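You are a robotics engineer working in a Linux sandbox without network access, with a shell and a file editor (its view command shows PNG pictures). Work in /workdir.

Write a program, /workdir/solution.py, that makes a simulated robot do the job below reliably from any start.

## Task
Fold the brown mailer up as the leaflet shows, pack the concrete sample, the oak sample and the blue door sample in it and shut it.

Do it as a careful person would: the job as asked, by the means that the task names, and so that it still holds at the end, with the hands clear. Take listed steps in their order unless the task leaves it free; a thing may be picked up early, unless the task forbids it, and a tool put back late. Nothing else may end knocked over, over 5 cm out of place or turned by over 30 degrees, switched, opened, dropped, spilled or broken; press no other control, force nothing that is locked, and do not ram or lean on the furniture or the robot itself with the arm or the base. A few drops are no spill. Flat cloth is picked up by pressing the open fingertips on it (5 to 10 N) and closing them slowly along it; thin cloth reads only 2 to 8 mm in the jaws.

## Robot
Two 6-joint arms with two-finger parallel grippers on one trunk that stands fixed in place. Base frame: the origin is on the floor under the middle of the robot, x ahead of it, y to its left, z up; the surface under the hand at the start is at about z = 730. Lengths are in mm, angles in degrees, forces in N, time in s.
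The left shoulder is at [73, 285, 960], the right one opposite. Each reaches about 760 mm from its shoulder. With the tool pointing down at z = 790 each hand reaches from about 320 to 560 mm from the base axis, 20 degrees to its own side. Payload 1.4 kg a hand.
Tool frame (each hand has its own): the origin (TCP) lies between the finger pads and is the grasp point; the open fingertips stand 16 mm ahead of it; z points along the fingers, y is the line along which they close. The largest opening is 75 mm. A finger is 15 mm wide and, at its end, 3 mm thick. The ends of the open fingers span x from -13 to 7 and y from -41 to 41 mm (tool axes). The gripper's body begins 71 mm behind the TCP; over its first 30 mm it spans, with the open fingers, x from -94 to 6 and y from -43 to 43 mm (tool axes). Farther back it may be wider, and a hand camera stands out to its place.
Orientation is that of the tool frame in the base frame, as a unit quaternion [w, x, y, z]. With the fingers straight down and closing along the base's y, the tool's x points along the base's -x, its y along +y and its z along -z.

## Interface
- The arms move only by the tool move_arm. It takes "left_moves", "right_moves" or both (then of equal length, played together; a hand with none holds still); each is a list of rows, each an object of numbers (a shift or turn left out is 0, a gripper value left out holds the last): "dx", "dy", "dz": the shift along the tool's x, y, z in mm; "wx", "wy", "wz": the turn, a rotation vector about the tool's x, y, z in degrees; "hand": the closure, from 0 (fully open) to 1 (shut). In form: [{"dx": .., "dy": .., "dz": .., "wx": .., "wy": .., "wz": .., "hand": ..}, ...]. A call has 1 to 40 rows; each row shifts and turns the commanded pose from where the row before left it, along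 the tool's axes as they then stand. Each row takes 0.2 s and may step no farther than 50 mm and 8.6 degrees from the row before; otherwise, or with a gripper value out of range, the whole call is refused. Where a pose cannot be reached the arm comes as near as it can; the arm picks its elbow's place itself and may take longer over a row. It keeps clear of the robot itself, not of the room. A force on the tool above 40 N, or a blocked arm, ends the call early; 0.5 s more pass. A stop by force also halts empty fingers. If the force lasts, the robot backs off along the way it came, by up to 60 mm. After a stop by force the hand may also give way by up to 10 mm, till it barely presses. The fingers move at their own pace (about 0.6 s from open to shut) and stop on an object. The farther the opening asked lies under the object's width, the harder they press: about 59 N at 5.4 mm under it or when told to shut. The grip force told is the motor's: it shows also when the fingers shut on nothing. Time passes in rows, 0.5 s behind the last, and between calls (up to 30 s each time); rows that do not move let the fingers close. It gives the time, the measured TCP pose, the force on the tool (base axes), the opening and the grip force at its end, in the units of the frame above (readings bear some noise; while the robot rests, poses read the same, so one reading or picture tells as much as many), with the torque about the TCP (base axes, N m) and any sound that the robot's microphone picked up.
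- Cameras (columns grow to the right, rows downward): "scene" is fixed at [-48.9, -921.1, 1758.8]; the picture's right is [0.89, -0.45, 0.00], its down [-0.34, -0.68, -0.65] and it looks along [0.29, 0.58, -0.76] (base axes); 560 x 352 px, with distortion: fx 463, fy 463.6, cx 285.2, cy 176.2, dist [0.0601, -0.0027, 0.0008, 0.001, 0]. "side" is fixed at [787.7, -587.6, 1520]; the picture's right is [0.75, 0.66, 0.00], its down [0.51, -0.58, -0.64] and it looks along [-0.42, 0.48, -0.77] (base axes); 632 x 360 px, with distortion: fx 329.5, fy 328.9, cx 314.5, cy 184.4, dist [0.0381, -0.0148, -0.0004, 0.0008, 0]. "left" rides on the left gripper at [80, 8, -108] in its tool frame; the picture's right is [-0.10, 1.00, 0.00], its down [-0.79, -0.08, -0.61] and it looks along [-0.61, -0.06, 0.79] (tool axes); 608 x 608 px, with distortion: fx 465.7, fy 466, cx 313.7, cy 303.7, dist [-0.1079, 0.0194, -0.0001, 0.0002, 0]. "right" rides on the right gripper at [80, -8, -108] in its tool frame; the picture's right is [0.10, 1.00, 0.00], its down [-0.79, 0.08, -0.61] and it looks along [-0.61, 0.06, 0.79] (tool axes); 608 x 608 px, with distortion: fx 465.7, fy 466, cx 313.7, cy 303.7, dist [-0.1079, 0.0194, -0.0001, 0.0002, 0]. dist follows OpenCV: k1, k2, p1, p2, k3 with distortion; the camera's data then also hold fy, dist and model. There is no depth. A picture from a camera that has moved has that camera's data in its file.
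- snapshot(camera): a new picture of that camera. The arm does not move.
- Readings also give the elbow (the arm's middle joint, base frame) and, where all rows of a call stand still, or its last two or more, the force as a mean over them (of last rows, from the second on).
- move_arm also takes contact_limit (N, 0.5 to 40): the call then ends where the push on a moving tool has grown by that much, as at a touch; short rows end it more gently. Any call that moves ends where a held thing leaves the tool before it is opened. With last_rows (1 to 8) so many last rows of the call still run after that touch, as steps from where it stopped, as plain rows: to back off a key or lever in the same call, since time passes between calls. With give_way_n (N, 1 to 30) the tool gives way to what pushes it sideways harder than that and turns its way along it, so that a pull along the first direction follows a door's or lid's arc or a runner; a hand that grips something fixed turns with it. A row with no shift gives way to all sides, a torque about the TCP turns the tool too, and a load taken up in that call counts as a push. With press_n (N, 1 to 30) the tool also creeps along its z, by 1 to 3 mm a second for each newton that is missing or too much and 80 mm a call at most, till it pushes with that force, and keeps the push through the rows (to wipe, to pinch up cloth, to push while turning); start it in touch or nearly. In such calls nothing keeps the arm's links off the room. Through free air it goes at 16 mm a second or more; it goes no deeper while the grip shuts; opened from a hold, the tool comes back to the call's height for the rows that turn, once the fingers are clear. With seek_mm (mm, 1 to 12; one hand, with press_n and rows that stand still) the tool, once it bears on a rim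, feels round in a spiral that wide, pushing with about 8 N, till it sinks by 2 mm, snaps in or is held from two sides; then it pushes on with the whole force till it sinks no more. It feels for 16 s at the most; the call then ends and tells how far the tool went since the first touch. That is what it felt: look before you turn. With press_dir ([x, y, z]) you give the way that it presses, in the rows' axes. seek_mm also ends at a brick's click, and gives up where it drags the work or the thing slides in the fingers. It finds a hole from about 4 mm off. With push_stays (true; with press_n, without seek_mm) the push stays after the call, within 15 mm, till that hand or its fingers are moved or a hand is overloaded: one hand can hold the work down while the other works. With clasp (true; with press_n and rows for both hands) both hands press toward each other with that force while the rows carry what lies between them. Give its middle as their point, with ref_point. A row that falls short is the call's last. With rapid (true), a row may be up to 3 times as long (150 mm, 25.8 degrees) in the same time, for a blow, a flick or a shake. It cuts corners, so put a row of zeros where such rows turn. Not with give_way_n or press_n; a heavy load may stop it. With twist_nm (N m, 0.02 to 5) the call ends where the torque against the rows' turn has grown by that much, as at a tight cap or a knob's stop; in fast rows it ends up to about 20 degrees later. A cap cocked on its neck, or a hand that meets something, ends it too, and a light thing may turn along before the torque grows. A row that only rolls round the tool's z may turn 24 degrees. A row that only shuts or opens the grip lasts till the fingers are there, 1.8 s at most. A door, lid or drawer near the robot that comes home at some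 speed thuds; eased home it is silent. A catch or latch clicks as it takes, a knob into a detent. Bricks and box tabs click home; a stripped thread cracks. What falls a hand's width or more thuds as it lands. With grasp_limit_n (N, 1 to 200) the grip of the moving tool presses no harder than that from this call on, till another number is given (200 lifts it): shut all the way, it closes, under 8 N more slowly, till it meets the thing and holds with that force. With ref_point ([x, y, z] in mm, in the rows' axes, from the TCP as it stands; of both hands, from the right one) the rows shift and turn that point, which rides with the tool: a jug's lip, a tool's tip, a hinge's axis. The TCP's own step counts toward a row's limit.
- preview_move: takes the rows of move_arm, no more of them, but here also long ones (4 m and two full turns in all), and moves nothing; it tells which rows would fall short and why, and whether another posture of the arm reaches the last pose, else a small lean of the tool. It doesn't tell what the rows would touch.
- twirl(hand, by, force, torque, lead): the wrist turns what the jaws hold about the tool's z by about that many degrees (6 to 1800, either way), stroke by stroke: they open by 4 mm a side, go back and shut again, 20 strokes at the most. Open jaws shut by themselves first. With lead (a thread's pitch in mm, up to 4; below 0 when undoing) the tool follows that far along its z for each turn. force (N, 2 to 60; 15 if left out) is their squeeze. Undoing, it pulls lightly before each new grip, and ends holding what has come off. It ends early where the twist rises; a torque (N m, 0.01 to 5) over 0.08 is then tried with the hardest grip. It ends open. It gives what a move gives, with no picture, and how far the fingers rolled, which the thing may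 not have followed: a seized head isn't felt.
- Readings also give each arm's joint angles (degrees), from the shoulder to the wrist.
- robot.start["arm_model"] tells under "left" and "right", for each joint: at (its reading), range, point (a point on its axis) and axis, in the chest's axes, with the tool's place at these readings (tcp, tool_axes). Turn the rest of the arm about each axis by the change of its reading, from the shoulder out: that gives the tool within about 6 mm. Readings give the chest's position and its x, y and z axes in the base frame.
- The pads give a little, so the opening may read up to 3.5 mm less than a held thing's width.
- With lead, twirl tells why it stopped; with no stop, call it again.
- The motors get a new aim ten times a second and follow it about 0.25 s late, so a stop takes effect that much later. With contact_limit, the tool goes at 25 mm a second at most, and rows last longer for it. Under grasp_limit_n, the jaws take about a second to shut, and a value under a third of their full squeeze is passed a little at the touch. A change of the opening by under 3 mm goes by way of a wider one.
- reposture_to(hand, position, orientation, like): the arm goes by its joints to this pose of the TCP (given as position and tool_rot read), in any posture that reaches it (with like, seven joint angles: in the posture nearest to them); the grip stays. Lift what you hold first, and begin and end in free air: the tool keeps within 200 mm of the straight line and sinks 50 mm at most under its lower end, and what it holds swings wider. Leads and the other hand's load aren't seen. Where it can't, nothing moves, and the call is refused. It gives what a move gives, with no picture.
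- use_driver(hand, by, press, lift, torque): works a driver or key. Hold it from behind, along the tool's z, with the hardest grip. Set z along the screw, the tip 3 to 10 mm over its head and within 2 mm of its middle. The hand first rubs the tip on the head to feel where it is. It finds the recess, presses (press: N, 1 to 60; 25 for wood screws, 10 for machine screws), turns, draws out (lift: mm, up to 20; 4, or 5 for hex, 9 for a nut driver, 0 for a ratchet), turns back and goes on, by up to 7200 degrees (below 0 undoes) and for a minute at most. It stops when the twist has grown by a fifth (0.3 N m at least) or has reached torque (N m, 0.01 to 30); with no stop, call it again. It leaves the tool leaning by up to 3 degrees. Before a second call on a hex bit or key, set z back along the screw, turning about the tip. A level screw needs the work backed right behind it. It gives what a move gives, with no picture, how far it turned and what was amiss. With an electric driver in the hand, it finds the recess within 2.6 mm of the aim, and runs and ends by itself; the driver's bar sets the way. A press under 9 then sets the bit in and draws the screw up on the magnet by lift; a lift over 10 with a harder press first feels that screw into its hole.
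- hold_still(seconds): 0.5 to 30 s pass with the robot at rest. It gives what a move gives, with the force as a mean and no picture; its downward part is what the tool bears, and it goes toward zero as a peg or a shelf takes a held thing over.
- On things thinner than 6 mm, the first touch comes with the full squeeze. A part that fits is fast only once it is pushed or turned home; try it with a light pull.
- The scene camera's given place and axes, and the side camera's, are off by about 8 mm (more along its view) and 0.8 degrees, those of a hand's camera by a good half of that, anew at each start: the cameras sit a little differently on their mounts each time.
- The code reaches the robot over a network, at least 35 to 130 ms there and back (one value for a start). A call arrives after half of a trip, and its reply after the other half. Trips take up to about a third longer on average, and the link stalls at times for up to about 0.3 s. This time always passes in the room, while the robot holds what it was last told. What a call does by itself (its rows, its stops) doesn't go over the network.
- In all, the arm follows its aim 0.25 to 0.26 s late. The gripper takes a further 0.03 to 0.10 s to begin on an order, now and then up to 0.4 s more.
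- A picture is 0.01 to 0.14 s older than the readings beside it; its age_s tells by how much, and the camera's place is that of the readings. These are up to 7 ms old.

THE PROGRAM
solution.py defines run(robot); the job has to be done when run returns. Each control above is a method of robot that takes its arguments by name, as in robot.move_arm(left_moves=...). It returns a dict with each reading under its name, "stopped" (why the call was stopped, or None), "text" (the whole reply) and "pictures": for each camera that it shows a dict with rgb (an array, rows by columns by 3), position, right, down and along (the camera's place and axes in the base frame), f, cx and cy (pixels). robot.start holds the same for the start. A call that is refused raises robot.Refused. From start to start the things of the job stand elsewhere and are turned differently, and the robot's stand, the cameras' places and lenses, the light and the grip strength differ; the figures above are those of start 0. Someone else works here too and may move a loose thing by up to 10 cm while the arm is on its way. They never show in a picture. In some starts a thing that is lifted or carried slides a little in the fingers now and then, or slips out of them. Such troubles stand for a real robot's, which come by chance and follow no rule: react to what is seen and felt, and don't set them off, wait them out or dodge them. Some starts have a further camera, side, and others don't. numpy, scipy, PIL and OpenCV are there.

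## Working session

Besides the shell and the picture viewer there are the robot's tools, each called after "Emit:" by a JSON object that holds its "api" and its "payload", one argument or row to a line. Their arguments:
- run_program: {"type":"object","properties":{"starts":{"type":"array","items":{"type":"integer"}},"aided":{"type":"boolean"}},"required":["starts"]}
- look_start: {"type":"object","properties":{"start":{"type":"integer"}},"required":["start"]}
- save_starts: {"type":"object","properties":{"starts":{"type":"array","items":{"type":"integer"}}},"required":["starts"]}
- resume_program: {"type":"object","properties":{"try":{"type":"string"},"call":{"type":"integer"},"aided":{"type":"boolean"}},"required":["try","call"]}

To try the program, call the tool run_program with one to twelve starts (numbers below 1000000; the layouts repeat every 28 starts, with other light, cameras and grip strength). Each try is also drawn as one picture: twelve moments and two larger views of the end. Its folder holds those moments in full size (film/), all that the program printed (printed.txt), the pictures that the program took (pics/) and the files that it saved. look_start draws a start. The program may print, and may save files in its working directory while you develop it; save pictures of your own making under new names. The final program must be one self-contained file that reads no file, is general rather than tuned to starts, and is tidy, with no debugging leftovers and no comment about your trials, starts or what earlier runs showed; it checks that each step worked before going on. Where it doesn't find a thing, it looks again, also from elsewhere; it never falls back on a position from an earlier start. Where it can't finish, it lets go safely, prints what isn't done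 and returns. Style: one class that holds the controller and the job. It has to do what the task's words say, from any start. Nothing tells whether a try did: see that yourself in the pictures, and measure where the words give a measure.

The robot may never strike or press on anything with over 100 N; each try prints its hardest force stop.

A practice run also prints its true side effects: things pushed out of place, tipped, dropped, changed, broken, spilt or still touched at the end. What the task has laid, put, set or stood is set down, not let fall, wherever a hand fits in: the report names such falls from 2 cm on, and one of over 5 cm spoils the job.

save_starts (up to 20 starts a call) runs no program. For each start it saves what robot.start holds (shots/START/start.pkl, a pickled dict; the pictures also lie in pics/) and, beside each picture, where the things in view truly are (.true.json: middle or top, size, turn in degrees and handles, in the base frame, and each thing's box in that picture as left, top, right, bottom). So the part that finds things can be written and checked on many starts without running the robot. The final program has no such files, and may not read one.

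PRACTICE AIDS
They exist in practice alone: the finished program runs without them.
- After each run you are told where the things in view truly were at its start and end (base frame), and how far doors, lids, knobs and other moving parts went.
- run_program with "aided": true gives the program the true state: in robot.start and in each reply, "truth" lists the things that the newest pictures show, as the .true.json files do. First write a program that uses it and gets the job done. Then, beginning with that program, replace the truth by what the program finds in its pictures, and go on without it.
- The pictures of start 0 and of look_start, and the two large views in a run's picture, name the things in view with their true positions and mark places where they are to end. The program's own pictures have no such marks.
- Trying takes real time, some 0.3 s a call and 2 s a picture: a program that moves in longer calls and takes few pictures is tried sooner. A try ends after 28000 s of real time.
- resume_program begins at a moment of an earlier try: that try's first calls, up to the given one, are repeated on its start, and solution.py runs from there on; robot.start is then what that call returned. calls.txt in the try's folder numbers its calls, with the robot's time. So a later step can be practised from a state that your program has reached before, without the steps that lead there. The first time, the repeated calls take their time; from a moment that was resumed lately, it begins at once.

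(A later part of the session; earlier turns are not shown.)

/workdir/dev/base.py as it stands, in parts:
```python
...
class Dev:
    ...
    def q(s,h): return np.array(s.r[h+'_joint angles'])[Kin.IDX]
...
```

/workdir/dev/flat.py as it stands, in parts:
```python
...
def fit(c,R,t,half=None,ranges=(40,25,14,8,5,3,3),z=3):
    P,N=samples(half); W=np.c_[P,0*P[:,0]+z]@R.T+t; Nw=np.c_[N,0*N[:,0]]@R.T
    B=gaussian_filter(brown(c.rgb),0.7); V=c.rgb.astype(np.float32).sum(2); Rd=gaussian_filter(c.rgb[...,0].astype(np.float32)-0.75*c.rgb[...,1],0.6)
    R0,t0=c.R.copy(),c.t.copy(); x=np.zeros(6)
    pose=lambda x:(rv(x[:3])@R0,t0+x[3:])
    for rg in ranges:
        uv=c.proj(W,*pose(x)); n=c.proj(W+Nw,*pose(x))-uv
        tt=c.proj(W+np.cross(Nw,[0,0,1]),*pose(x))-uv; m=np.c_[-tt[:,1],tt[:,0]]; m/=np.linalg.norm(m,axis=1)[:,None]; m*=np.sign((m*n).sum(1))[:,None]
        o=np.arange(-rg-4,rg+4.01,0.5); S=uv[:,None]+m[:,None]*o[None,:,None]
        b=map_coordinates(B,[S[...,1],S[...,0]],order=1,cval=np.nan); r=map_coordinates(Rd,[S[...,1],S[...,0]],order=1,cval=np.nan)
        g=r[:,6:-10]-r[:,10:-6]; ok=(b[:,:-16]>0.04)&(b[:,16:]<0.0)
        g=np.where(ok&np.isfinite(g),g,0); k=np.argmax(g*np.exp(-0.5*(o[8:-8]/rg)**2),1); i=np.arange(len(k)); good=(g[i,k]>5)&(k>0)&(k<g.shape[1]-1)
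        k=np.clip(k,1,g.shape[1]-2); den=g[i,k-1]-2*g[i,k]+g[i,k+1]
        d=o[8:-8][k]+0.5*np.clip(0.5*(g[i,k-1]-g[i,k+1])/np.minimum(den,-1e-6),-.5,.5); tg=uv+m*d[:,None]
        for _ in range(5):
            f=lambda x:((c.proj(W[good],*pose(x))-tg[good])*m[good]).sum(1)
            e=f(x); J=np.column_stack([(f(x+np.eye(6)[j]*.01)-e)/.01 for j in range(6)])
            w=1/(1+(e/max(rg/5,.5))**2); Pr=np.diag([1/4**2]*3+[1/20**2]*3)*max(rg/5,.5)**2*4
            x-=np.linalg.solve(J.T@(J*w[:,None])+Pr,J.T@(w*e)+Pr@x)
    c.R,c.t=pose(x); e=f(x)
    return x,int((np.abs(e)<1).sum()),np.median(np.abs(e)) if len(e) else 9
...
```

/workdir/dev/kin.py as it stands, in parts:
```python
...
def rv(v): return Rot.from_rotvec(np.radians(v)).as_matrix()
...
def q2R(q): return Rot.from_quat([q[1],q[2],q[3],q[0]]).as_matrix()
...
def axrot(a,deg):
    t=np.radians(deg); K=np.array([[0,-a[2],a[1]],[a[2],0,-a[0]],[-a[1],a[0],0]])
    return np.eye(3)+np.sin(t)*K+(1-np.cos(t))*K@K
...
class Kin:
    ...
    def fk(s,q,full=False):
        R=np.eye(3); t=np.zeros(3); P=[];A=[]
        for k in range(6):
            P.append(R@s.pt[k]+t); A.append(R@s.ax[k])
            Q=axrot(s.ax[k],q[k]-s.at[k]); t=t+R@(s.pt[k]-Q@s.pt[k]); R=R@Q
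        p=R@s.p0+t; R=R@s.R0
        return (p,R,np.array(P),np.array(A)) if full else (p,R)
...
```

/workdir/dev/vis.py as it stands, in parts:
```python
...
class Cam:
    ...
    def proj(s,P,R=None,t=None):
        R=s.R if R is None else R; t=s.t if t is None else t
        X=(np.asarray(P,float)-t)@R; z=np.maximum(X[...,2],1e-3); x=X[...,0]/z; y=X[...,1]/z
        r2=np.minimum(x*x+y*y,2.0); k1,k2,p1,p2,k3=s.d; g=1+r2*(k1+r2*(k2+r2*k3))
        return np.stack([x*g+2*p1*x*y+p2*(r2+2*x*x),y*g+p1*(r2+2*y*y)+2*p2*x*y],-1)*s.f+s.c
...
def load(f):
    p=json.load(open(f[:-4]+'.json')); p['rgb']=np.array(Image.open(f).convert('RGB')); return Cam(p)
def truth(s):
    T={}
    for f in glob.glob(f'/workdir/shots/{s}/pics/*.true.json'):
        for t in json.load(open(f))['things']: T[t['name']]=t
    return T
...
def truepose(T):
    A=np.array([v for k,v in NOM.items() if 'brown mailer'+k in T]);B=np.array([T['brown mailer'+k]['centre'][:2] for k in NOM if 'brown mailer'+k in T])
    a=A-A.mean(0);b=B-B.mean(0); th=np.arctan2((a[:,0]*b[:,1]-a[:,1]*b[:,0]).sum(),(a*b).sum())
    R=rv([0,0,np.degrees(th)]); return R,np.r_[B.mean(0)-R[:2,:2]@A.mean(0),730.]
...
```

```bash
cd /workdir; ls runs runs/004_start3; grep -v '^left_\|^right_' runs/004_start3/printed.txt | cut -c1-150 | head -75
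```

```text
runs:
003_start0
004_start3
004_start4

runs/004_start3:
calls.txt
film
film.png
log.pkl
pics
printed.txt
solution.py
-- left [ 250.  300. 1030.] err [-1.4  0.3 -0.1] [-0.1 -0.1  0.1] None [1.8, 0.0, 0.0] 0.3 1.6 
-- right [ 250. -300. 1030.] err [ 2.2 -2.  -1.4] [-0.3 -0.1 -0.1] None [1.3, 0.0, 1.1] 0.2 3.7 
-- right [ 250. -300. 1030.] err [ 2.3 -1.7 -1.5] [-0.3 -0.1  0. ] None [0.6, -0.4, -0.1] 0.2 4.6 
-- right [ 250. -300. 1030.] err [ 2.3 -1.6 -1.5] [-0.3 -0.1  0. ] None [0.6, -0.3, 0.7] 0.2 5.4 
-- right [ 250. -300. 1030.] err [ 2.3 -1.6 -1.5] [-0.3 -0.1  0. ] None [0.9, -0.3, -1.0] 0.2 6.2 
-- right [ 250. -300. 1030.] err [ 2.3 -1.6 -1.5] [-0.3 -0.1  0. ] None [1.3, -0.4, 1.0] 0.2 7.0 
-- right [ 304.9 -259.3  891.3] err [ 0.4  0.6 -0. ] [ 0.   0.2 -0.3] None [0.9, 0.0, 0.3] 0.2 11.1 
-- right [509.6 -46.6 858.9] err [1.5 2.1 1.9] [ 0.4 -0.2  0. ] None [-3.0, -2.4, -0.6] 0.2 14.1 
-- right [ 389.3 -326.7  871.6] err [0.1 0.5 0.3] [-0.1  0.2 -0.1] None [1.6, 0.3, -0.5] 0.2 17.1 
-- right [ 410.1 -260.4  905.2] err [ 0.3  0.2 -0.2] [-0.   0.1  0.1] None [-0.8, -0.4, -0.9] 0.2 19.6 
-- right [ 436.7 -297.9  836.4] err [0.7 1.2 1.2] [ 0.   0.  -0.1] None [0.1, -0.1, -0.4] 0.2 23.8 
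-- right [484.2 -89.2 900.6] err [ 0.5 -0.9 -0.5] [-0.3  0.1  0. ] None [-4.7, -1.5, -1.1] 0.2 26.3 
-- right [ 438.4 -320.8  833.3] err [-0.7  0.9 -1.2] [-0.1  0.2 -0.1] None [3.0, -0.4, -1.1] 0.2 28.9 
-- right [408.4   6.3 887.6] err [ 0.7  1.5 -0.4] [ 0.3  0.1 -0.1] None [-3.7, -2.9, -0.9] 0.2 31.9 
-- right [ 300.7 -199.5  810.9] err [-0.9  0.7 -0.8] [ 0.   0.3 -0.3] None [1.0, 0.6, 0.8] 0.2 36.1 
-- right [418.8 -60.9 855.8] err [-1.2 -0.1  0.8] [-0.1 -0.2 -0.2] None [-1.9, -1.4, -0.4] 0.2 38.6 
-- right [ 519.7 -259.4  906.6] err [0.2 0.1 0.7] [-0.1  0.1  0.1] None [-1.9, 0.3, -0.1] 0.2 42.8 
-- right [482.5 -43.1 868.3] err [-1.  -0.2 -0.5] [ 0.1  0.3 -0.1] None [5.4, 1.2, -0.3] 0.2 45.5 
-- right [ 308.4 -189.3  846.8] err [-1.   0.7 -0.9] [-0.1  0.5  0.2] None [1.6, 0.6, -1.1] 0.2 49.1 
-- right [431.  -61.3 800.4] err [-1.   0.5 -0.2] [ 0.2  0.2 -0.2] None [3.4, 3.5, -1.8] 0.2 56.1 
-- right [ 324.8 -126.9  861.4] err [-0.2  1.5  0.4] [-0.3  0.3 -0. ] None [1.3, 0.9, -0.9] 0.2 60.2 
-- right [ 323.4 -114.9  899.8] err [-0.4  1.8  0.5] [ 0.2  0.1 -0.3] None [-0.7, -1.0, 0.2] 0.2 62.9 
-- right [ 297.1 -156.8  833.3] err [ 0.1 -0.2  0.7] [-0.3  0.3 -0.1] None [1.4, 0.2, 0.1] 0.2 68.7 
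-- right [ 293.4 -176.7  843.1] err [-0.4  1.4 -0.3] [ 0.3  0.3 -0.2] None [1.3, 0.3, -0.4] 0.2 72.8 
-- right [ 305.1 -217.5  859.2] err [-0.2  2.6  0.2] [ 0.2  0.  -0.3] None [-0.4, -0.4, 0.4] 0.2 75.4 
-- right [ 424.5 -251.8  885.3] err [-0.5  0.5  0.9] [-0.3 -0.2  0.1] None [-1.4, -0.6, -0.5] 0.2 79.6 
-- right [ 358.3 -218.5  926. ] err [ 0.8  0.4 -0.6] [-0.4  0.   0. ] None [1.9, 1.1, 0.5] 0.2 83.8 
-- right [ 320.4 -200.   857.7] err [0.  0.4 0.4] [-0.   0.5 -0.2] None [0.0, -0.4, 0.3] 0.2 87.9 
-- right [ 250. -300. 1030.] err [ 0.5 -0.2  1. ] [-0.5  0.2 -0.1] None [1.8, -0.5, 0.6] 0.2 90.4 
-- left [443.3  -5.2 840.6] err [-1.4  2.  -1.1] [0.1 0.3 0.1] None [-0.5, 1.9, 1.0] 0.3 94.4 
-- left [306.   -3.4 895.6] err [-0.5 -0.7 -1. ] [-0.1  0.3 -0.1] None [0.4, -1.4, -0.6] 0.3 97.1 
-- left [350.  -85.6 886.1] err [-0.3  0.9  0.4] [ 0.4 -0.2 -0.4] None [-2.3, 3.6, -1.1] 0.3 101.3 
-- left [489.7  56.7 838.2] err [ 0.4 -0.2 -0.9] [ 0.2  0.1 -0.1] None [-0.9, 0.4, 0.6] 0.3 105.4 
-- left [287.3 -51.5 857.9] err [ 0.2  0.7 -1.9] [0.1 0.2 0.1] None [0.8, -1.8, 0.4] 0.3 109.5 
-- left [338.1 130.6 924.7] err [-0.2  0.1 -1.2] [0.3 0.1 0.1] None [-0.9, 0.7, -0.8] 0.3 113.7 
-- left [ 389.8 -155.   856.4] err [-1.4  0.6 -0.2] [-0.3  0.2  0.1] None [-1.9, 1.5, -0.6] 0.3 118.7 
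-- left [465.8 111.9 926.6] err [ 0.2  2.7 -1.9] [ 0.5 -0.3  0.3] None [1.4, -0.5, 0.6] 0.3 121.4 
-- left [315.8 -96.9 923.3] err [-1.6 -0.7 -0.1] [-0.1 -0.  -0.1] None [-4.2, 4.4, 0.6] 0.3 125.6 
-- left [366.7 110.4 904.5] err [-0.8 -0.9 -0.7] [ 0.3  0.3 -0.2] None [1.1, -1.0, 0.6] 0.3 128.2 
-- left [ 366.3 -102.4  876. ] err [ 0.2 -0.6  0.5] [-0.3  0.4  0. ] None [-0.8, 1.6, -0.4] 0.3 132.3 
-- left [311.6  70.1 884.3] err [ 0.3  0.2 -0.5] [ 0.2  0.  -0. ] None [1.1, -1.1, -0.1] 0.3 136.5 
-- left [ 366.8 -104.3  828.2] err [0.1 0.6 0.2] [-0.1 -0.   0.2] None [-0.3, 1.1, -1.4] 0.3 142.2 
-- left [340.1 -88.4 898. ] err [1.2 1.1 0.3] [ 0.  -0.1 -0.2] None [-1.0, 2.5, 0.0] 0.3 144.8 
-- left [330.9 -36.  872.3] err [-0.8  1.1 -0.3] [ 0.2  0.1 -0.1] None [1.7, -2.5, -0.1] 0.3 147.5 
-- left [515.7 -18.1 917.9] err [-0.3  1.7  0.7] [-0.  -0.1  0.2] None [-1.6, 0.4, -0.8] 0.3 150.1 
-- left [348.5 -19.1 895.1] err [-0.4 -0.4 -1.6] [ 0.4  0.2 -0. ] None [1.0, -1.3, 0.6] 0.3 152.7 
-- left [314.3  23.5 856.7] err [-0.1 -0.1 -1. ] [ 0.2 -0.1  0.2] None [-0.1, 0.2, -0.9] 0.3 155.3 
-- left [337.2  12.4 814.1] err [-1.   1.2 -0.4] [ 0.4  0.2 -0.2] None [-1.9, 1.4, 0.3] 0.3 157.9 
-- left [377.6   1.7 831.3] err [ 0.4  0.2 -0.1] [ 0.1 -0.1 -0.1] None [-2.8, 1.8, 0.1] 0.3 161.8 
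-- left [440.3  -9.2 846.9] err [-1.   1.4  0.5] [0.2 0.3 0. ] None [4.8, -3.7, 0.0] 0.3 165.8 
-- left [467.1  28.9 869.5] err [-0.3  0.5 -0. ] [ 0.2 -0.3  0.4] None [1.8, -1.5, 0.7] 0.3 168.5 
-- left [ 250.  300. 1030.] err [-1.5 -0.8  1.3] [ 0.3  0.1 -0.3] None [1.8, -0.8, 0.7] 0.3 172.4 
-- right [ 420. -150.  790.] err [ 0.   0.3 -0.1] [0.1 0.1 0.1] None [-3.4, -2.0, 1.5] 0.2 175.4 
-- right [ 420. -150.  760.] err [-0.4  0.8  0.9] [0.1 0.1 0.1] None [1.1, 0.6, 0.4] 0.2 176.5 
-- right [ 420. -150.  755.] err [-0.3  0.7  0.8] [0.1 0.1 0.1] None [-0.3, 0.5, 0.5] 0.2 177.3 
-- right [ 420. -150.  750.] err [-0.3  0.5  0.5] [0.1 0.2 0.1] None [0.6, -0.3, 1.6] 0.2 178.4 
-- right [ 420. -150.  747.] err [0.  0.4 2. ] [ 0.1  0.2 -0. ] None [1.6, 0.2, 3.4] 0.2 179.2 
-- right [ 420. -150.  744.] err [-0.4  0.   4. ] [ 0.   0.3 -0. ] None [-2.4, -0.4, 6.4] 0.2 180.0 
-- right [ 420. -150.  741.] err [-0.4 -0.5  6.5] [ 0.   0.5 -0. ] None [-1.1, 0.1, 11.3] 0.2 181.0 
-- right [ 420. -150.  738.] err [-0.7 -0.4  8.8] [-0.1  0.6 -0. ] None [-1.1, -0.7, 16.9] 0.2 181.8 
-- right [ 420. -150.  735.] err [-0.8 -0.4 11.4] [-0.1  0.7 -0. ] None [-0.2, -0.2, 19.2] 0.2 182.6 
-- right [ 420. -150.  730.] err [-2.4 -0.2 15. ] [-0.2  1.1  0.1] None [1.1, -0.5, 27.1] 0.2 183.6 
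-- right [ 420. -150.  725.] err [-4.4 -0.9 17.6] [-0.3  1.7  0.1] None [2.9, -0.5, 29.6] 0.2 184.4 
-- right [ 420. -150.  720.] err [-5.6 -1.1 19.9] [-0.3  1.9  0.1] None [0.9, -1.2, 34.8] 0.2 185.2 
-- right [ 420. -150.  720.] err [-5.7 -1.1 19.9] [-0.3  1.9  0.1] None [0.9, -1.8, 35.2] 0.2 186.4 
-- right [ 420. -150.  720.] err [-5.7 -1.1 19.9] [-0.3  1.9  0.1] None [1.1, -0.6, 36.1] 0.2 187.4 
-- right [ 420. -150.  720.] err [-5.7 -1.1 19.9] [-0.3  1.9  0.1] None [0.8, -0.5, 34.8] 0.2 188.4 
-- right [ 420. -150.  790.] err [-1.   0.8 -1.1] [0.3 0.3 0.1] None [0.6, -0.1, -0.9] 0.2 189.7 
-- right [ 420. -150.  720.] err [-1.5  1.4 29.2] [0.5 0.3 0.1] stopped in row 3 (right hand): the force on the tool changed by as much as was asked; 
time: 192.4
right joints allow a turn about the tool's z of: [100.0, -140.0]
chest position: [-0.1, -0.1, 959.9]
chest axes: [[1.0, 0.0, 0.0], [0.0, 1.0, 0.0], [0.0, 0.0, 1.0]]
stopped in row 3 (right hand): the force on the tool changed by as much as was asked; the commanded pose now lies on the row's line, as far along as t
-- right [ 420. -150.  720.] err [-1.4  1.3 29. ] [0.1 0.2 0.1] None [1.3, -0.5, 2.4] 0.2 193.4 
```

```bash
cd /workdir/dev; cat > cal1.py <<'E'
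from flat import *
import copy
from scipy.optimize import least_squares
np.set_printoptions(suppress=True,linewidth=200,precision=2)
out={}
for s in (3,4):
    L=pickle.load(open(f'../runs/004_start{s}/log.pkl','rb')); R,t=truepose(truth(s))
    for e in L:
        c=Cam(e['pic']); h=e['cam']; R0,t0=c.R.copy(),c.t.copy()
        x,n,md=fit(c,R,t,ranges=(50,40,25,14,8,5,3,3))
        p=np.array(e['r'][h+'_position']);Rt=q2R(e['r'][h+'_tool_rot'])
        pt=c.t+c.R@R0.T@(p-t0)
        print(s,h,np.array(e['r'][h+'_joint angles'])[Kin.IDX],'rot',x[:3],'tcp',pt-p,n,round(md,2),e['tag'])
        e.update(Rc=c.R,tc=c.t,n=n,md=md)
    out[s]=L
pickle.dump(out,open('/tmp/cal1.pkl','wb'))
E
python3 cal1.py
```

```text
3 right [ 20.6  -4.2 129.6  49.7  91.8 -74.9] rot [-0.81  0.55  0.88] tcp [ 3.57 -3.29  2.34] 94 0.13 
3 right [ 40.5  67.9  32.1  78.5 110.8 -72.8] rot [-0.37  0.49  1.12] tcp [ 2.08 -4.28  1.05] 72 0.21 
3 right [  0.8  -4.4 141.7   9.8  86.3 -70.5] rot [-0.64  0.91  0.82] tcp [ 0.58 -1.49  0.41] 186 0.15 
3 right [ 11.6  10.6 110.7  40.7  90.9 -40.8] rot [-0.76  0.76  0.81] tcp [-0.26 -4.09  1.82] 187 0.14 
3 right [  4.4  49.1  70.4  71.2 103.5  18.3] rot [-0.41  0.4   1.13] tcp [-0.36  0.73  4.09] 84 0.11 
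3 right [21.1 47.3 56.3 68.2 86.8 49.4] rot [-1.34  0.32  1.07] tcp [-4.26 -3.37 -0.36] 156 0.19 
3 right [ -8.1  28.7 103.   36.1  79.2   3.2] rot [-0.43  0.75  0.84] tcp [-3.53 -1.07  1.12] 139 0.2 
3 right [40.3 46.2 60.1 63.5 92.6 22.9] rot [-1.51  0.14  1.17] tcp [-1.14 -7.15 -0.01] 152 0.13 
3 right [ 43.3  -0.5 164.9 -16.6 108.3 -67.7] rot [-1.71  0.2   0.8 ] tcp [ 4.04 -4.28  2.13] 105 0.1 
3 right [ 42.1  36.5  86.2  51.2  97.5 -70.7] rot [-1.4   0.37  1.17] tcp [ 3.62 -4.37  1.71] 79 0.17 
3 right [  0.4  32.   81.2  45.1  69.9 -28.2] rot [-0.53  0.61  0.73] tcp [-1.74 -5.27 -1.49] 162 0.17 
3 right [22.6 66.  31.7 79.4 72.2 35.7] rot [-0.95  0.    1.08] tcp [-3.81 -6.21 -1.14] 109 0.2 
3 right [ 20.2 -18.8 164.8  -4.6  98.4  83.1] rot [-1.46  0.37  0.68] tcp [-2.87 -0.67 -3.54] 193 0.11 
3 right [ 46.4  64.1  57.1  73.7 113.  -68.7] rot [-0.55  0.3   0.8 ] tcp [ 6.31 -4.12  1.74] 41 0.21 
3 right [ 37.8  10.  121.4  31.9  96.   -9.2] rot [-1.37  0.24  1.22] tcp [ 1.77 -7.29  1.05] 146 0.1 
3 right [ 47.8  17.9 104.8  55.6 103.5 -45.1] rot [-1.07  0.26  1.14] tcp [ 4.89 -7.48  2.97] 76 0.15 
3 right [ 19.8  -4.4 149.6  11.3  85.7  73. ] rot [-1.43  0.16  0.82] tcp [-2.72 -2.22 -1.43] 116 0.09 
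3 right [ 38.6  -3.8 143.8  17.  101.2 -21.3] rot [-1.53  0.16  0.63] tcp [ 1.78 -6.45  1.45] 170 0.24 
3 right [ 43.3   7.2 134.2  36.3 116.  -56.6] rot [-1.38  0.31  0.79] tcp [ 5.14 -3.37  3.66] 104 0.11 
3 right [ 12.9  32.2  85.3  61.5 101.2  -2.1] rot [-0.6   0.64  0.99] tcp [-0.85 -2.95  3.66] 132 0.17 
3 right [  4.3  13.3 103.6  65.2  83.9  72. ] rot [-0.86  0.37  1.04] tcp [-2.37  0.54  1.74] 109 0.13 
3 right [ 25.8  19.2 111.5  52.3 103.   19.5] rot [-0.83  0.27  0.91] tcp [ 0.58 -4.25  3.45] 158 0.14 
3 left [ 50.8  36.6 102.2   5.6 118.9 -39.2] rot [-2.42 -0.07  2.72] tcp [-0.69  0.22 -5.08] 168 0.17 
3 left [ 68.8  13.4 125.1   8.  123.  -49.5] rot [-2.36  0.41  2.74] tcp [ 0.34  0.3  -5.79] 163 0.11 
3 left [ 56.4  58.6  38.2  76.4 102.4   9.9] rot [-0.53 -0.87  3.81] tcp [-1.2   0.28 -7.78] 210 0.13 
3 left [24.  44.5 77.  42.3 86.9 61.5] rot [-0.2   0.33  4.03] tcp [ 1.1   0.95 -4.91] 114 0.25 
3 left [59.3 33.4 89.1 43.8 96.3  2.1] rot [-0.46 -0.1   3.76] tcp [ 0.01  0.76 -6.85] 106 0.08 
3 left [  7.7  -0.5 134.7  14.6  48.1  36.1] rot [-0.54  2.43  3.09] tcp [ 1.99 -2.32 -2.81] 229 0.14 
3 left [ 57.8  61.7  40.6  57.8  90.9 -49.1] rot [-0.44  0.68  3.56] tcp [-3.36  1.83 -8.23] 83 0.19 
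3 left [ 24.4  33.4  73.1  63.3  75.6 -70.3] rot [0.25 0.76 4.02] tcp [-3.76  0.14 -5.19] 257 0.18 
3 left [49.8 49.5 48.6 73.7 76.1 31.9] rot [1.03 0.03 3.94] tcp [-0.78 -0.38 -7.87] 159 0.15 
3 left [ 24.1  -2.3 133.9   8.1  81.8  35.4] rot [-1.52  1.11  3.56] tcp [ 1.5  -0.75 -1.98] 209 0.13 
3 left [ 62.9  33.6  96.4  11.2 114.5 -30.1] rot [-2.16  0.75  2.66] tcp [-0.4   0.61 -6.4 ] 170 0.11 
3 left [ 22.6   6.3 134.1  10.6  57.9  46.4] rot [0.03 2.05 3.41] tcp [ 2.03 -2.   -3.53] 217 0.14 
3 left [ 67.8  44.  100.1  -1.5 127.3 -61.4] rot [-2.67  0.42  2.16] tcp [ 0.87  2.98 -7.21] 114 0.12 
3 left [ 60.7  57.7  38.9  77.5 105.1 -17. ] rot [-0.99 -0.79  3.55] tcp [-1.37  1.65 -8.59] 120 0.16 
3 left [ 42.3  26.7 100.3  28.3  68.8   8.6] rot [0.49 1.48 3.41] tcp [-0.13 -0.42 -5.16] 145 0.08 
3 left [ 30.9  42.3  65.9  40.2  65.1 -54.6] rot [-0.33  2.08  3.38] tcp [-3.66 -0.12 -5.83] 172 0.12 
3 left [ 60.1  22.8 104.9  23.9 116.  -26.5] rot [-2.01  0.06  3.04] tcp [-0.69 -0.08 -6.2 ] 189 0.15 
3 left [ 43.3  18.3 113.1  28.8  71.7 -36.7] rot [0.4  1.   3.79] tcp [-2.43 -1.37 -5.5 ] 97 0.12 
3 left [ 57.   31.3 107.9  23.8 109.7 -27.9] rot [-1.49 -0.43  3.72] tcp [ 0.42  1.25 -5.84] 153 0.13 
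3 left [34.4 54.4 62.4 64.6 67.   2.1] rot [1.52 0.28 3.73] tcp [-1.68 -1.34 -5.98] 169 0.17 
3 left [ 46.7  48.1  68.9  49.2 102.8 -40.3] rot [-0.85 -0.24  3.89] tcp [-2.22  1.72 -6.74] 161 0.17 
3 left [ 30.9  50.8  55.9  69.9  67.4 -86.5] rot [1.14 0.98 3.75] tcp [-4.94  0.82 -5.67] 146 0.19 
3 right [20.5 49.  87.6 43.4 89.9 20.3] rot [-0.85  0.41  0.95] tcp [-0.39 -6.01  3.42] 76 0.14 press
3 right [20.3 50.2 87.5 42.6 89.9 20.3] rot [-0.85  0.37  1.01] tcp [-0.88 -5.13  4.11] 73 0.17 press
3 right [20.3 50.6 87.3 42.8 89.9 20.3] rot [-0.81  0.23  1.04] tcp [-0.16 -4.56  5.71] 75 0.16 press
3 right [20.4 51.7 87.2 43.1 89.7 20.3] rot [-0.39 -0.79  0.91] tcp [ 5.11 -3.98 12.4 ] 74 0.17 press
4 right [ 20.6  -4.7 130.1  49.4  92.  -75.3] rot [-0.33 -1.26 -2.41] tcp [-1.53  1.61  6.87] 84 0.14 
4 right [  0.6  -4.5 142.1   9.3  86.3 -70.8] rot [ 0.66 -0.61 -2.24] tcp [-4.27  2.27  7.53] 157 0.24 
4 right [ 42.   15.  119.5  51.4  81.3 -60.6] rot [-0.85 -1.3  -1.83] tcp [2.49 0.89 7.34] 47 0.06 
4 right [ 11.5  10.7 110.6  40.8  90.8 -40.9] rot [ 0.15 -0.82 -2.33] tcp [-2.52  1.53  6.4 ] 151 0.16 
4 right [  4.2  49.   70.8  70.8 103.3  18. ] rot [-1.21 -2.01 -1.91] tcp [3.73 2.5  3.49] 67 0.27 
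4 right [21.3 47.1 56.6 67.8 86.6 49.3] rot [-0.56 -0.24 -2.22] tcp [ 0.17 -1.97  5.14] 125 0.21 
4 right [ -8.3  28.8 102.7  36.5  79.3   3.2] rot [-0.25  0.12 -2.4 ] tcp [-0.07 -1.61  7.27] 100 0.22 
4 right [ 43.1  -0.6 165.1 -17.  108.2 -68.2] rot [ 1.29 -0.85 -1.97] tcp [-4.14 -0.36  5.9 ] 103 0.16 
4 right [ 42.   36.6  86.2  51.1  97.4 -71. ] rot [ 0.07 -1.06 -2.05] tcp [-3.56  2.39  5.38] 99 0.22 
4 right [ 19.  -10.5 163.    9.8  98.9 -64.5] rot [ 0.23 -1.36 -2.21] tcp [-1.58  3.68  7.01] 119 0.22 
4 right [-24.1 -13.1 143.5  26.6  76.8  68.1] rot [ 0.62 -0.12 -2.2 ] tcp [-3.05 -3.2   6.27] 131 0.18 
4 right [ 19.8 -18.7 165.1  -5.5  97.8  82.6] rot [ 1.18 -0.33 -1.93] tcp [-2.93 -3.16  7.04] 159 0.15 
4 right [ 46.3  64.   57.2  73.4 113.2 -68.9] rot [ 0.13 -2.39 -1.91] tcp [-1.51  3.79  3.41] 70 0.29 
4 right [ 37.7  10.  121.9  31.3  96.1  -9.6] rot [ 0.14 -0.69 -2.09] tcp [-0.67  0.95  6.56] 143 0.12 
4 right [-43.1  22.5 134.4  39.6  66.1  58.4] rot [-1.15  0.14 -1.64] tcp [-1.   -4.95  3.23] 50 0.18 
4 right [ 47.6  17.7 105.2  55.1 103.5 -45.5] rot [ 0.22 -1.46 -2.16] tcp [-2.12  2.51  5.45] 124 0.15 
4 right [ 19.6  -3.9 150.   10.3  85.3  72.6] rot [ 0.32 -0.22 -2.01] tcp [-0.38 -4.53  6.02] 143 0.14 
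4 right [ 38.4  -3.8 144.1  16.3 101.  -21.7] rot [ 0.54 -0.68 -2.28] tcp [-1.08  0.46  7.34] 126 0.2 
4 right [ 42.8   6.9 134.9  35.6 115.6 -57.4] rot [ 1.25 -2.02 -1.81] tcp [-1.01  1.1   2.24] 74 0.13 
4 right [ 12.8  32.3  85.3  61.1 101.   -2.6] rot [-0.44 -1.13 -2.27] tcp [1.8  2.03 6.46] 128 0.19 
4 right [  4.   13.4 103.7  64.9  83.5  71.5] rot [-0.66 -0.36 -2.13] tcp [ 0.98 -3.63  4.86] 119 0.14 
4 right [ 25.8  19.  112.   51.5 102.9  19.6] rot [-0.41 -1.42 -2.46] tcp [3.28 1.93 5.72] 154 0.2 
4 left [ 68.9  13.3 125.    8.1 123.2 -49. ] rot [0.22 0.72 0.33] tcp [ 1.9   4.36 -8.55] 204 0.17 
4 left [ 56.3  58.5  38.3  76.  102.1   9.9] rot [0.71 0.3  1.42] tcp [-1.13  3.98 -7.06] 170 0.19 
4 left [59.4 33.8 88.4 44.3 96.6  2.4] rot [0.94 0.45 1.73] tcp [ 0.29  5.77 -6.63] 179 0.11 
4 left [  7.7  -0.5 134.7  14.4  48.1  36.1] rot [-0.34  1.77  1.09] tcp [-0.36 -1.36 -0.08] 196 0.14 
4 left [ 57.7  62.4  39.1  58.4  90.7 -49.1] rot [0.4  1.15 1.02] tcp [ -0.69   6.72 -10.4 ] 69 0.18 
4 left [ 47.5  22.1  95.6  53.   58.8 -60.5] rot [0.97 1.19 1.45] tcp [-2.36  5.32 -4.83] 70 0.08 
4 left [49.5 49.5 48.4 73.7 76.1 31.8] rot [1.29 0.58 1.78] tcp [ 0.93  4.19 -5.32] 176 0.19 
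4 left [ 62.9  33.8  96.5  10.9 114.8 -30.2] rot [0.29 0.74 0.51] tcp [  2.71   6.24 -11.66] 175 0.13 
4 left [ 22.6   6.5 134.   10.6  57.8  46.4] rot [0.37 1.69 1.2 ] tcp [-0.17 -0.31 -1.22] 256 0.16 
4 left [ 67.8  44.  100.2  -1.9 127.1 -61.7] rot [0.27 0.82 0.14] tcp [  4.04   6.39 -10.4 ] 139 0.17 
4 left [ 60.8  57.9  38.6  77.6 105.2 -16.8] rot [0.62 0.3  1.36] tcp [-1.51  4.81 -7.71] 168 0.15 
4 left [42.4 27.  99.8 28.7 69.2  8.7] rot [0.91 1.1  1.49] tcp [-0.91  3.07 -4.88] 204 0.16 
4 left [ 60.   22.5 105.2  23.6 116.  -26.5] rot [0.19 0.6  0.82] tcp [ 0.41  4.56 -8.97] 195 0.1 
4 left [ 43.1  18.3 112.8  29.   71.4 -37. ] rot [0.54 1.23 1.65] tcp [-2.01  3.31 -3.92] 185 0.25 
4 left [ 56.9  31.1 108.   23.4 109.6 -27.9] rot [0.01 0.97 1.24] tcp [ 1.2   6.54 -5.42] 181 0.26 
4 left [34.2 54.3 62.4 64.5 66.8  2.1] rot [0.97 0.58 1.76] tcp [-1.    1.36 -0.88] 128 0.18 
4 left [37.7 65.7 45.2 52.5 87.4 78.8] rot [1.18 1.19 1.73] tcp [ 1.7   5.1  -6.32] 78 0.22 
4 left [ 30.9  51.7  54.5  70.9  67.2 -86.6] rot [0.17 1.52 1.56] tcp [-2.92  2.98 -4.09] 227 0.21 
4 left [ 60.9  42.8  72.6  52.4  71.3 -39.1] rot [1.28 0.77 1.6 ] tcp [-0.61  7.84 -7.83] 56 0.08 
4 left [ 46.1  33.3  95.3  34.8 100.3  52.1] rot [0.67 0.84 1.45] tcp [-0.01  3.06 -5.44] 151 0.16 
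4 left [ 32.1  22.9 118.8   7.7  89.1  80.1] rot [0.45 1.55 1.3 ] tcp [ 0.4   1.79 -4.16] 110 0.17 
4 left [ 68.   56.8  55.8  58.6  86.5 -34.7] rot [1.23 0.37 1.7 ] tcp [ 1.66  8.92 -8.45] 47 0.1 
4 right [20.3 49.4 87.1 43.7 89.9 20.1] rot [-0.56 -0.85 -1.96] tcp [ 3.72 -1.48  5.77] 45 0.23 press
4 right [20.4 50.3 87.2 42.7 89.9 20.1] rot [-0.37 -1.27 -2.02] tcp [ 3.72 -1.41  5.98] 43 0.26 press
4 right [20.3 50.8 87.  42.9 89.8 20. ] rot [-0.26 -1.53 -2.15] tcp [ 4.85 -1.46  7.39] 42 0.21 press
4 right [20.3 52.1 86.5 43.6 89.6 20. ] rot [-0.03 -2.42 -2.19] tcp [ 9.88  0.49 13.59] 43 0.23 press
```

```bash
cd /workdir/dev; sed -i 's/^    c.R,c.t=pose(x); e=f(x)$/    c.R,c.t=pose(x); e=f(x); k=np.abs(e)<1.2; c.obs=(W[good][k],tg[good][k],m[good][k])/' flat.py; cat > cal2.py <<'E'
from flat import *
import sys,os
from scipy.optimize import least_squares
np.set_printoptions(suppress=True,linewidth=200,precision=2)
def grav(K,q):
    p,R,P,A=K.fk(q,True)
    ms=[(1.3,(P[1]+P[2])/2,1),(0.9,(P[2]+P[3])/2,2),(0.45,(P[3]+P[4])/2,3),(0.4,P[5],4),(0.65,p+R@[-40,0,-95],5)]
    tau=np.zeros(6)
    for m,c,j in ms:
        tau[:j+1]+=(np.cross(A[:j+1],c-P[:j+1])[:,2])*-9.81e-3*m
    return tau
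if __name__=='__main__':
  if not os.path.exists('/tmp/cal2.pkl'):
    out={}
    for s in (3,4):
        L=pickle.load(open(f'../runs/004_start{s}/log.pkl','rb')); R,t=truepose(truth(s))
        for e in L:
            c=Cam(e['pic']); x,n,md=fit(c,R,t,ranges=(50,40,25,14,8,5,3,3)); e['obs']=c.obs; e['pic'].pop('rgb')
        out[s]=L
    pickle.dump(out,open('/tmp/cal2.pkl','wb'))
  out=pickle.load(open('/tmp/cal2.pkl','rb'))
  for s in (3,4):
    st=pickle.load(open(f'../shots/{s}/start.pkl','rb'))
    for h in ('right','left'):
        K=Kin(st['arm_model'][h]); L=[e for e in out[s] if e['cam']==h and not e['tag']]
        for i,e in enumerate(L):
            e['c']=Cam(e['pic']); e['q']=np.array(e['r'][h+'_joint angles'])[Kin.IDX]; e['tau']=grav(K,e['q'])
            e['dir']=np.sign(e['q']-(L[i-1]['q'] if i else K.at))
            e['p']=np.array(e['r'][h+'_position']);e['R']=q2R(e['r'][h+'_tool_rot']); _,_,e['P'],e['A']=K.fk(e['q'],True)
        def model(x,e):
            dq=x[:6]+x[12:18]*e['tau']+x[18:24]*np.tanh(e['tau']/0.03)+x[24:30]*e['dir']+x[30:36]*(e['q']-K.at)/57
            c=e['c']; R=rv(e['R']@x[6:9])@c.R; t=c.t+e['R']@x[9:12]
            for k in range(5,-1,-1):
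                Q=axrot(e['A'][k],dq[k]); R=Q@R; t=e['P'][k]+Q@(t-e['P'][k])
            Q=rv(x[36:39]); return Q@R,Q@(t-K.pt[0])+K.pt[0]+x[39:42]
        print(s,h,'fk-vs-read',np.abs([K.fk(e['q'])[0]-e['p'] for e in L]).max(0))
        for name,on in (('off',[0,1]),('+base',[0,1,6]),('+flex',[0,1,2]),('+flex+lash',[0,1,2,3]),('+flex+lash+dir',[0,1,2,3,4]),('all',[0,1,2,3,4,5,6])):
            idx=np.concatenate([np.arange(6*k,6*k+6) for k in on]); sig=np.r_[[2]*6,[.5]*3,[4]*3,[.5]*6,[.5]*6,[.5]*6,[1]*6,[.3]*3,[2]*3]
            def res(y,pr=True):
                x=np.zeros(42);x[idx]=y
                r=[((e['c'].proj(e['obs'][0][::3],*model(x,e))-e['obs'][1][::3])*e['obs'][2][::3]).sum(1) for e in L]
                return np.concatenate(r+([y/sig[idx]*2] if pr else []))
            o=least_squares(res,np.zeros(len(idx)))
            print('  ',name,'rms px',np.sqrt(np.mean(res(o.x,False)**2)).round(2),*[o.x[k:k+6] for k in range(0,len(idx),6)])
E
python3 cal2.py
```

```text
3 right fk-vs-read [0.49 0.53 0.46]
   off rms px 2.67 [ 0.1   0.59 -0.95  1.25  0.75 -0.6 ] [-0.31 -0.26 -0.24  3.11 -3.46 -0.99]
   +base rms px 1.12 [ 0.44  1.86 -0.86  1.32  0.56 -0.63] [-0.22 -0.38  0.05  3.81 -2.74 -6.01] [ 0.17 -1.22  0.01  4.8  -1.16 -4.69]
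   +flex rms px 2.19 [-0.04 -0.01 -1.11  1.28  0.59 -0.9 ] [-0.15 -0.32 -0.13  3.09 -2.22  1.92] [ 0.    0.03  0.02  0.81 -0.3   0.09]
   +flex+lash rms px 2.03 [-0.06 -0.01 -0.73  0.98  0.55 -0.82] [-0.06 -0.33 -0.24  3.1  -2.13  1.65] [ 0.    0.03 -0.02  0.57 -0.46  0.  ] [-0.   -0.   -0.05  0.28  0.    0.19]
   +flex+lash+dir rms px 1.75 [ 0.06  0.74 -1.06  0.98  0.67 -0.8 ] [-0.13 -0.42 -0.09  3.77 -2.28 -0.36] [-0.   -0.01 -0.01  0.32 -0.1  -0.01] [ 0.    0.05 -0.07  0.28 -0.07 -0.16] [-0.15  0.04 -0.01 -0.03 -0.02 -0.15]
   all rms px 0.69 [ 0.46  1.1   0.09  0.5   0.57 -0.65] [-0.18 -0.19  0.03  2.46 -2.77 -1.1 ] [ 0.   -0.05  0.07  0.37  0.01 -0.  ] [0.   0.07 0.01 0.17 0.02 0.05] [-0.04  0.   -0.   -0.01 -0.02 -0.1 ] [ 0.13  0.58 -0.15 -0.1  -0.83 -0.02] [ 0.12 -1.15  0.01  5.93 -0.48 -0.  ]
3 left fk-vs-read [0.51 0.53 0.57]
   off rms px 1.37 [-0.01  0.86 -0.74  0.51  0.56  3.79] [-0.01 -0.55 -0.05  1.58  0.31  2.52]
   +base rms px 0.97 [ 0.07  1.08 -0.61  0.14  0.43  3.73] [ 0.02 -0.42 -0.29  0.49  0.35  2.94] [ 0.15 -0.45 -0.   -1.73  1.46  0.27]
   +flex rms px 1.07 [-0.06 -0.62 -0.11  0.01  0.45  3.74] [-0.15 -0.29 -0.07 -0.27 -0.09  4.  ] [-0.    0.07  0.08  0.11  0.72 -0.3 ]
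   +flex+lash rms px 0.99 [-0.04 -0.63  0.01 -0.69  0.47  3.71] [-0.15 -0.29 -0.13 -0.12 -0.17  4.15] [-0.    0.07  0.05  0.09  0.31 -0.01] [ 0.   -0.04  0.    0.74  0.1  -0.21]
   +flex+lash+dir rms px 0.91 [-0.04 -0.9   0.56 -0.75  0.47  3.64] [-0.2  -0.25 -0.21 -0.19 -0.57  4.06] [-0.    0.09 -0.05  0.34  0.45 -0.  ] [ 0.   -0.06  0.04  0.63  0.08 -0.19] [ 0.01 -0.09 -0.06  0.03  0.02  0.01]
   all rms px 0.5 [ 0.12  0.07 -0.06 -0.72  0.37  3.89] [-0.02 -0.26 -0.31 -0.56  0.12  5.22] [ 0.    0.02  0.1  -0.13 -0.38  0.01] [-0.    0.   -0.    0.52  0.13  0.18] [-0.01 -0.04 -0.01 -0.04  0.02 -0.01] [ 0.12 -0.01 -0.4  -0.54 -0.51  0.05] [-0.06 -0.77 -0.    0.34  1.09 -1.72]
4 right fk-vs-read [0.63 0.4  0.42]
   off rms px 1.74 [ 0.15  0.3  -0.36 -0.09  0.57  2.31] [ 0.32 -0.16  0.2  -0.76  0.41 -6.95]
   +base rms px 1.27 [ 0.21  1.49 -0.76 -0.01  0.47  2.39] [ 0.2   0.07  0.15 -2.29 -0.59 -8.71] [ 0.13 -1.13  0.   -1.98 -0.85 -2.82]
   +flex rms px 1.32 [ 0.09 -1.5   0.45 -0.49  0.52  2.02] [ 0.2   0.14  0.29 -3.18 -0.02 -4.38] [ 0.    0.1   0.03  0.56 -0.05  0.07]
   +flex+lash rms px 1.2 [ 0.11 -1.34  0.54 -0.57  0.53  2.08] [ 0.22  0.11  0.25 -3.08 -0.06 -4.6 ] [ 0.    0.1  -0.    0.4  -1.08  0.01] [ 0.   -0.08  0.03  0.12  0.14  0.11]
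   +flex+lash+dir rms px 1.05 [ 0.09 -1.1   0.55 -0.69  0.54  2.14] [ 0.26  0.15  0.22 -2.95  0.04 -5.73] [-0.    0.08 -0.01  0.33 -0.44  0.  ] [ 0.   -0.07  0.03  0.12  0.08 -0.04] [-0.09 -0.02 -0.03 -0.02 -0.02 -0.04]
   all rms px 0.64 [ 0.2   0.04  0.86 -1.24  0.46  2.3 ] [ 0.2   0.18  0.18 -3.17 -0.59 -5.28] [-0.   -0.02  0.03  0.39 -0.03  0.  ] [0.   0.   0.05 0.14 0.07 0.04] [-0.08 -0.02 -0.01 -0.01 -0.02 -0.07] [ 0.17  0.3  -0.31 -0.16 -0.26 -0.02] [-0.13 -0.64  0.    0.09  0.34  1.4 ]
4 left fk-vs-read [0.53 0.66 0.52]
   off rms px 2.27 [-0.78  0.94 -0.75  1.32 -0.61  0.5 ] [-0.25 -0.22 -0.24  0.6  -2.04  1.17]
   +base rms px 1.22 [-0.37  1.51 -0.26  1.08 -1.01  1.29] [-0.28 -0.52 -0.09  1.33 -1.14 -0.28] [ 0.14 -1.25  0.01  3.02 -0.44 -1.33]
   +flex rms px 2.07 [-0.74  0.68 -1.73  1.05 -0.54  0.65] [-0.26 -0.27 -0.16  0.43 -2.05  1.81] [ 0.    0.01  0.24  0.33 -0.26 -0.43]
   +flex+lash rms px 2.01 [-0.72  0.41 -1.26 -0.35 -0.53  0.69] [-0.28 -0.2  -0.16  0.14 -2.04  1.84] [ 0.    0.03  0.19  0.34 -0.41 -0.01] [-0.    0.03 -0.08  1.32  0.06 -0.39]
   +flex+lash+dir rms px 1.85 [-0.7   0.7  -1.53 -0.38 -0.5   0.67] [-0.27 -0.27 -0.23  0.36 -2.19  0.58] [-0.    0.02  0.21  0.06 -0.18 -0.01] [ 0.    0.04 -0.1   1.46 -0.01 -0.48] [-0.11 -0.06 -0.05 -0.06 -0.    0.01]
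   all rms px 0.64 [-0.21  0.64 -0.42  0.25 -1.02  1.5 ] [-0.33 -0.49 -0.07  0.67 -1.31  1.56] [0.   0.06 0.08 0.21 0.33 0.01] [-0.    0.04 -0.03  0.8   0.09  0.04] [-0.1  -0.11 -0.07 -0.04 -0.02 -0.06] [-0.12 -0.09 -0.02 -0.04 -0.14  0.09] [-0.04 -1.33  0.    3.73  0.79 -1.99]
```

```bash
cd /workdir/dev; cat > cal3.py <<'E'
from flat import *
from scipy.optimize import minimize
np.set_printoptions(suppress=True,linewidth=200,precision=3)
out=pickle.load(open('/tmp/cal2.pkl','rb'))
def moments(K,q):
    p,R,P,A=K.fk(q,True)
    ms=[(1.3,(P[1]+P[2])/2,1),(0.9,(P[2]+P[3])/2,2),(0.45,(P[3]+P[4])/2,3),(0.4,P[5],4),(0.65,p+R@[-40,0,-95],5)]
    M=np.zeros((6,3))
    for m,c,j in ms: M[:j+1]+=np.cross(c-P[:j+1],[0,0,-9.81e-3*m])
    return M
SETS=[]
for s in (3,4):
    st=pickle.load(open(f'../shots/{s}/start.pkl','rb'))
    for h in ('right','left'):
        K=Kin(st['arm_model'][h]); L=[e for e in out[s] if e['cam']==h and not e['tag']]
        F={};Y=[];C=[];prev=K.at
        for e in L:
            c=Cam(e['pic']); q=np.array(e['r'][h+'_joint angles'])[Kin.IDX]; p,R,P,A=K.fk(q,True); M=moments(K,q); tau=(M*A).sum(1)
            W,tg,m=e['obs']; f=lambda x:((c.proj(W,rv(x[:3])@c.R,p+rv(x[:3])@(c.t-p)+x[3:])-tg)*m).sum(1); x=np.zeros(6)
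            for _ in range(6):
                r=f(x); J=np.column_stack([(f(x+np.eye(6)[j]*.01)-r)/.01 for j in range(6)]); x-=np.linalg.lstsq(J,r,rcond=None)[0]
            Y.append(x); C.append(np.linalg.inv(J.T@J))
            tw=lambda a,o:np.r_[a,np.cross(np.radians(a),p-o)]
            tr=lambda a:np.r_[0,0,0,a]
            Jq=[tw(A[k],P[k]) for k in range(6)]; d=np.sign(q-prev); prev=q
            g={}
            g['off']=Jq; g['camr']=[tw(a,c.t) for a in R.T]; g['camt']=[tr(a) for a in R.T]
            g['baser']=[tw(a,P[0]) for a in np.eye(3)[[0,2]]]; g['basery']=[tw(np.eye(3)[1],P[0])]; g['baset']=[tr(a) for a in np.eye(3)]
            for k in range(1,6): g['flex%d'%k]=[Jq[k]*tau[k]]; g['lash%d'%k]=[Jq[k]*np.tanh(tau[k]/.03)]
            g['dir']=[Jq[k]*d[k] for k in range(6)]
            g['cyc1']=[Jq[k]*fn(np.radians(q[k])) for k in range(6) for fn in (np.sin,np.cos)]
            g['cyc2']=[Jq[k]*fn(2*np.radians(q[k])) for k in range(6) for fn in (np.sin,np.cos)]
            g['cyc6']=[Jq[k]*fn(6*np.radians(q[k])) for k in range(6) for fn in (np.sin,np.cos)]
            g['scale']=[Jq[k]*(q[k]-K.at[k])/57 for k in range(6)]
            g['bflex']=[tw(M[0],P[0])]
            Rl=np.eye(3); g['linkr']=[];g['linkt']=[]
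            for k in range(5):
                Rl=Rl@axrot(K.ax[k],q[k]-K.at[k]); g['linkr']+=[tw(a,P[k+1]) for a in Rl.T]; g['linkt']+=[tr(a) for a in Rl.T]
            for k,v in g.items(): F.setdefault(k,[]).append(np.array(v).T)
            F.setdefault('_J',[]).append(np.array(Jq).T)
        from scipy.linalg import block_diag
        G={k:np.vstack(v) for k,v in F.items() if k!='_J'}; G['jn']=block_diag(*F['_J']); G['pix']=block_diag(*[np.linalg.cholesky(c) for c in C])
        SETS.append((np.concatenate(Y),G))
keys=list(SETS[0][1]); KK=[[G[k]@G[k].T for k in keys] for y,G in SETS]
def nll(l):
    v=np.exp(2*l); t=0; gr=np.zeros(len(l))
    for (y,G),Ks in zip(SETS,KK):
        S=sum(a*b for a,b in zip(v,Ks)); Si=np.linalg.inv(S); a=Si@y; t+=.5*y@a+.5*np.linalg.slogdet(S)[1]; Q=Si-np.outer(a,a)
        gr+=[vv*(Q*k).sum() for vv,k in zip(v,Ks)]
    return t,gr
o=minimize(nll,np.zeros(len(keys))-1,jac=True,method='L-BFGS-B',bounds=[(-8,3)]*len(keys)); v=np.exp(2*o.x)
print(o.fun,{k:round(float(np.exp(l)),3) for k,l in zip(keys,o.x)})
for (y,G),Ks in zip(SETS,KK):
    a=np.linalg.solve(sum(a*b for a,b in zip(v,Ks)),y)
    print({k:(vv*G[k].T@a).round(2).tolist() for k,vv in zip(keys,v) if G[k].shape[1]<=6 and vv>1e-4})
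E
python3 cal3.py
```

```text
-285.3947827072691 {'off': 1.102, 'camr': 0.249, 'camt': 2.773, 'baser': 0.0, 'basery': 0.943, 'baset': 2.827, 'flex1': 0.039, 'lash1': 0.005, 'flex2': 0.023, 'lash2': 0.004, 'flex3': 0.291, 'lash3': 0.152, 'flex4': 0.43, 'lash4': 0.106, 'flex5': 0.113, 'lash5': 0.074, 'dir': 0.03, 'cyc1': 0.0, 'cyc2': 0.015, 'cyc6': 0.0, 'scale': 0.028, 'bflex': 0.0, 'linkr': 0.004, 'linkt': 0.833, 'jn': 0.048, 'pix': 0.776}
{'off': [0.27, 0.54, -0.14, 0.88, 0.41, -0.78], 'camr': [-0.1, -0.13, -0.01], 'camt': [2.09, -2.47, -3.65], 'basery': [-0.98], 'baset': [6.95, 0.2, -2.51], 'flex1': [0.03], 'flex2': [0.01], 'flex3': [0.27], 'lash3': [0.12], 'flex4': [0.17], 'lash4': [0.1], 'flex5': [0.01], 'lash5': [0.08], 'dir': [-0.02, -0.02, -0.0, -0.0, -0.01, -0.04], 'scale': [0.02, 0.0, -0.01, 0.0, -0.0, -0.02]}
{'off': [0.06, 0.26, -0.24, -0.08, 0.32, 3.89], 'camr': [-0.04, -0.23, -0.21], 'camt': [-1.0, 0.53, 3.88], 'basery': [-0.76], 'baset': [-0.14, 0.07, -2.42], 'flex1': [0.04], 'flex2': [0.01], 'flex3': [0.33], 'lash3': [0.08], 'flex4': [0.51], 'lash4': [0.1], 'flex5': [-0.0], 'lash5': [-0.01], 'dir': [-0.01, -0.02, 0.0, -0.02, -0.01, -0.01], 'scale': [0.02, 0.0, -0.01, 0.0, -0.01, -0.01]}
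{'off': [0.09, 0.1, 0.19, -0.79, 0.53, 2.22], 'camr': [0.18, 0.18, 0.13], 'camt': [-3.16, -0.74, -5.67], 'basery': [-0.7], 'baset': [-0.45, 0.23, -0.05], 'flex1': [0.03], 'flex2': [0.01], 'flex3': [0.27], 'lash3': [0.16], 'flex4': [0.19], 'lash4': [0.09], 'flex5': [0.0], 'lash5': [0.05], 'dir': [-0.04, -0.01, -0.01, -0.01, 0.0, -0.03], 'scale': [0.02, 0.0, -0.01, 0.01, -0.0, -0.01]}
{'off': [-0.28, 0.92, -0.23, 0.96, -0.96, 1.44], 'camr': [-0.31, -0.45, -0.06], 'camt': [0.66, -1.17, 1.71], 'basery': [-1.23], 'baset': [4.69, 0.52, -2.54], 'flex1': [0.04], 'flex2': [0.01], 'flex3': [0.2], 'lash3': [0.08], 'flex4': [0.47], 'lash4': [0.11], 'flex5': [0.0], 'lash5': [0.03], 'dir': [-0.08, -0.04, 0.01, -0.01, -0.03, -0.02], 'scale': [-0.0, 0.0, 0.0, -0.01, -0.0, 0.02]}
```

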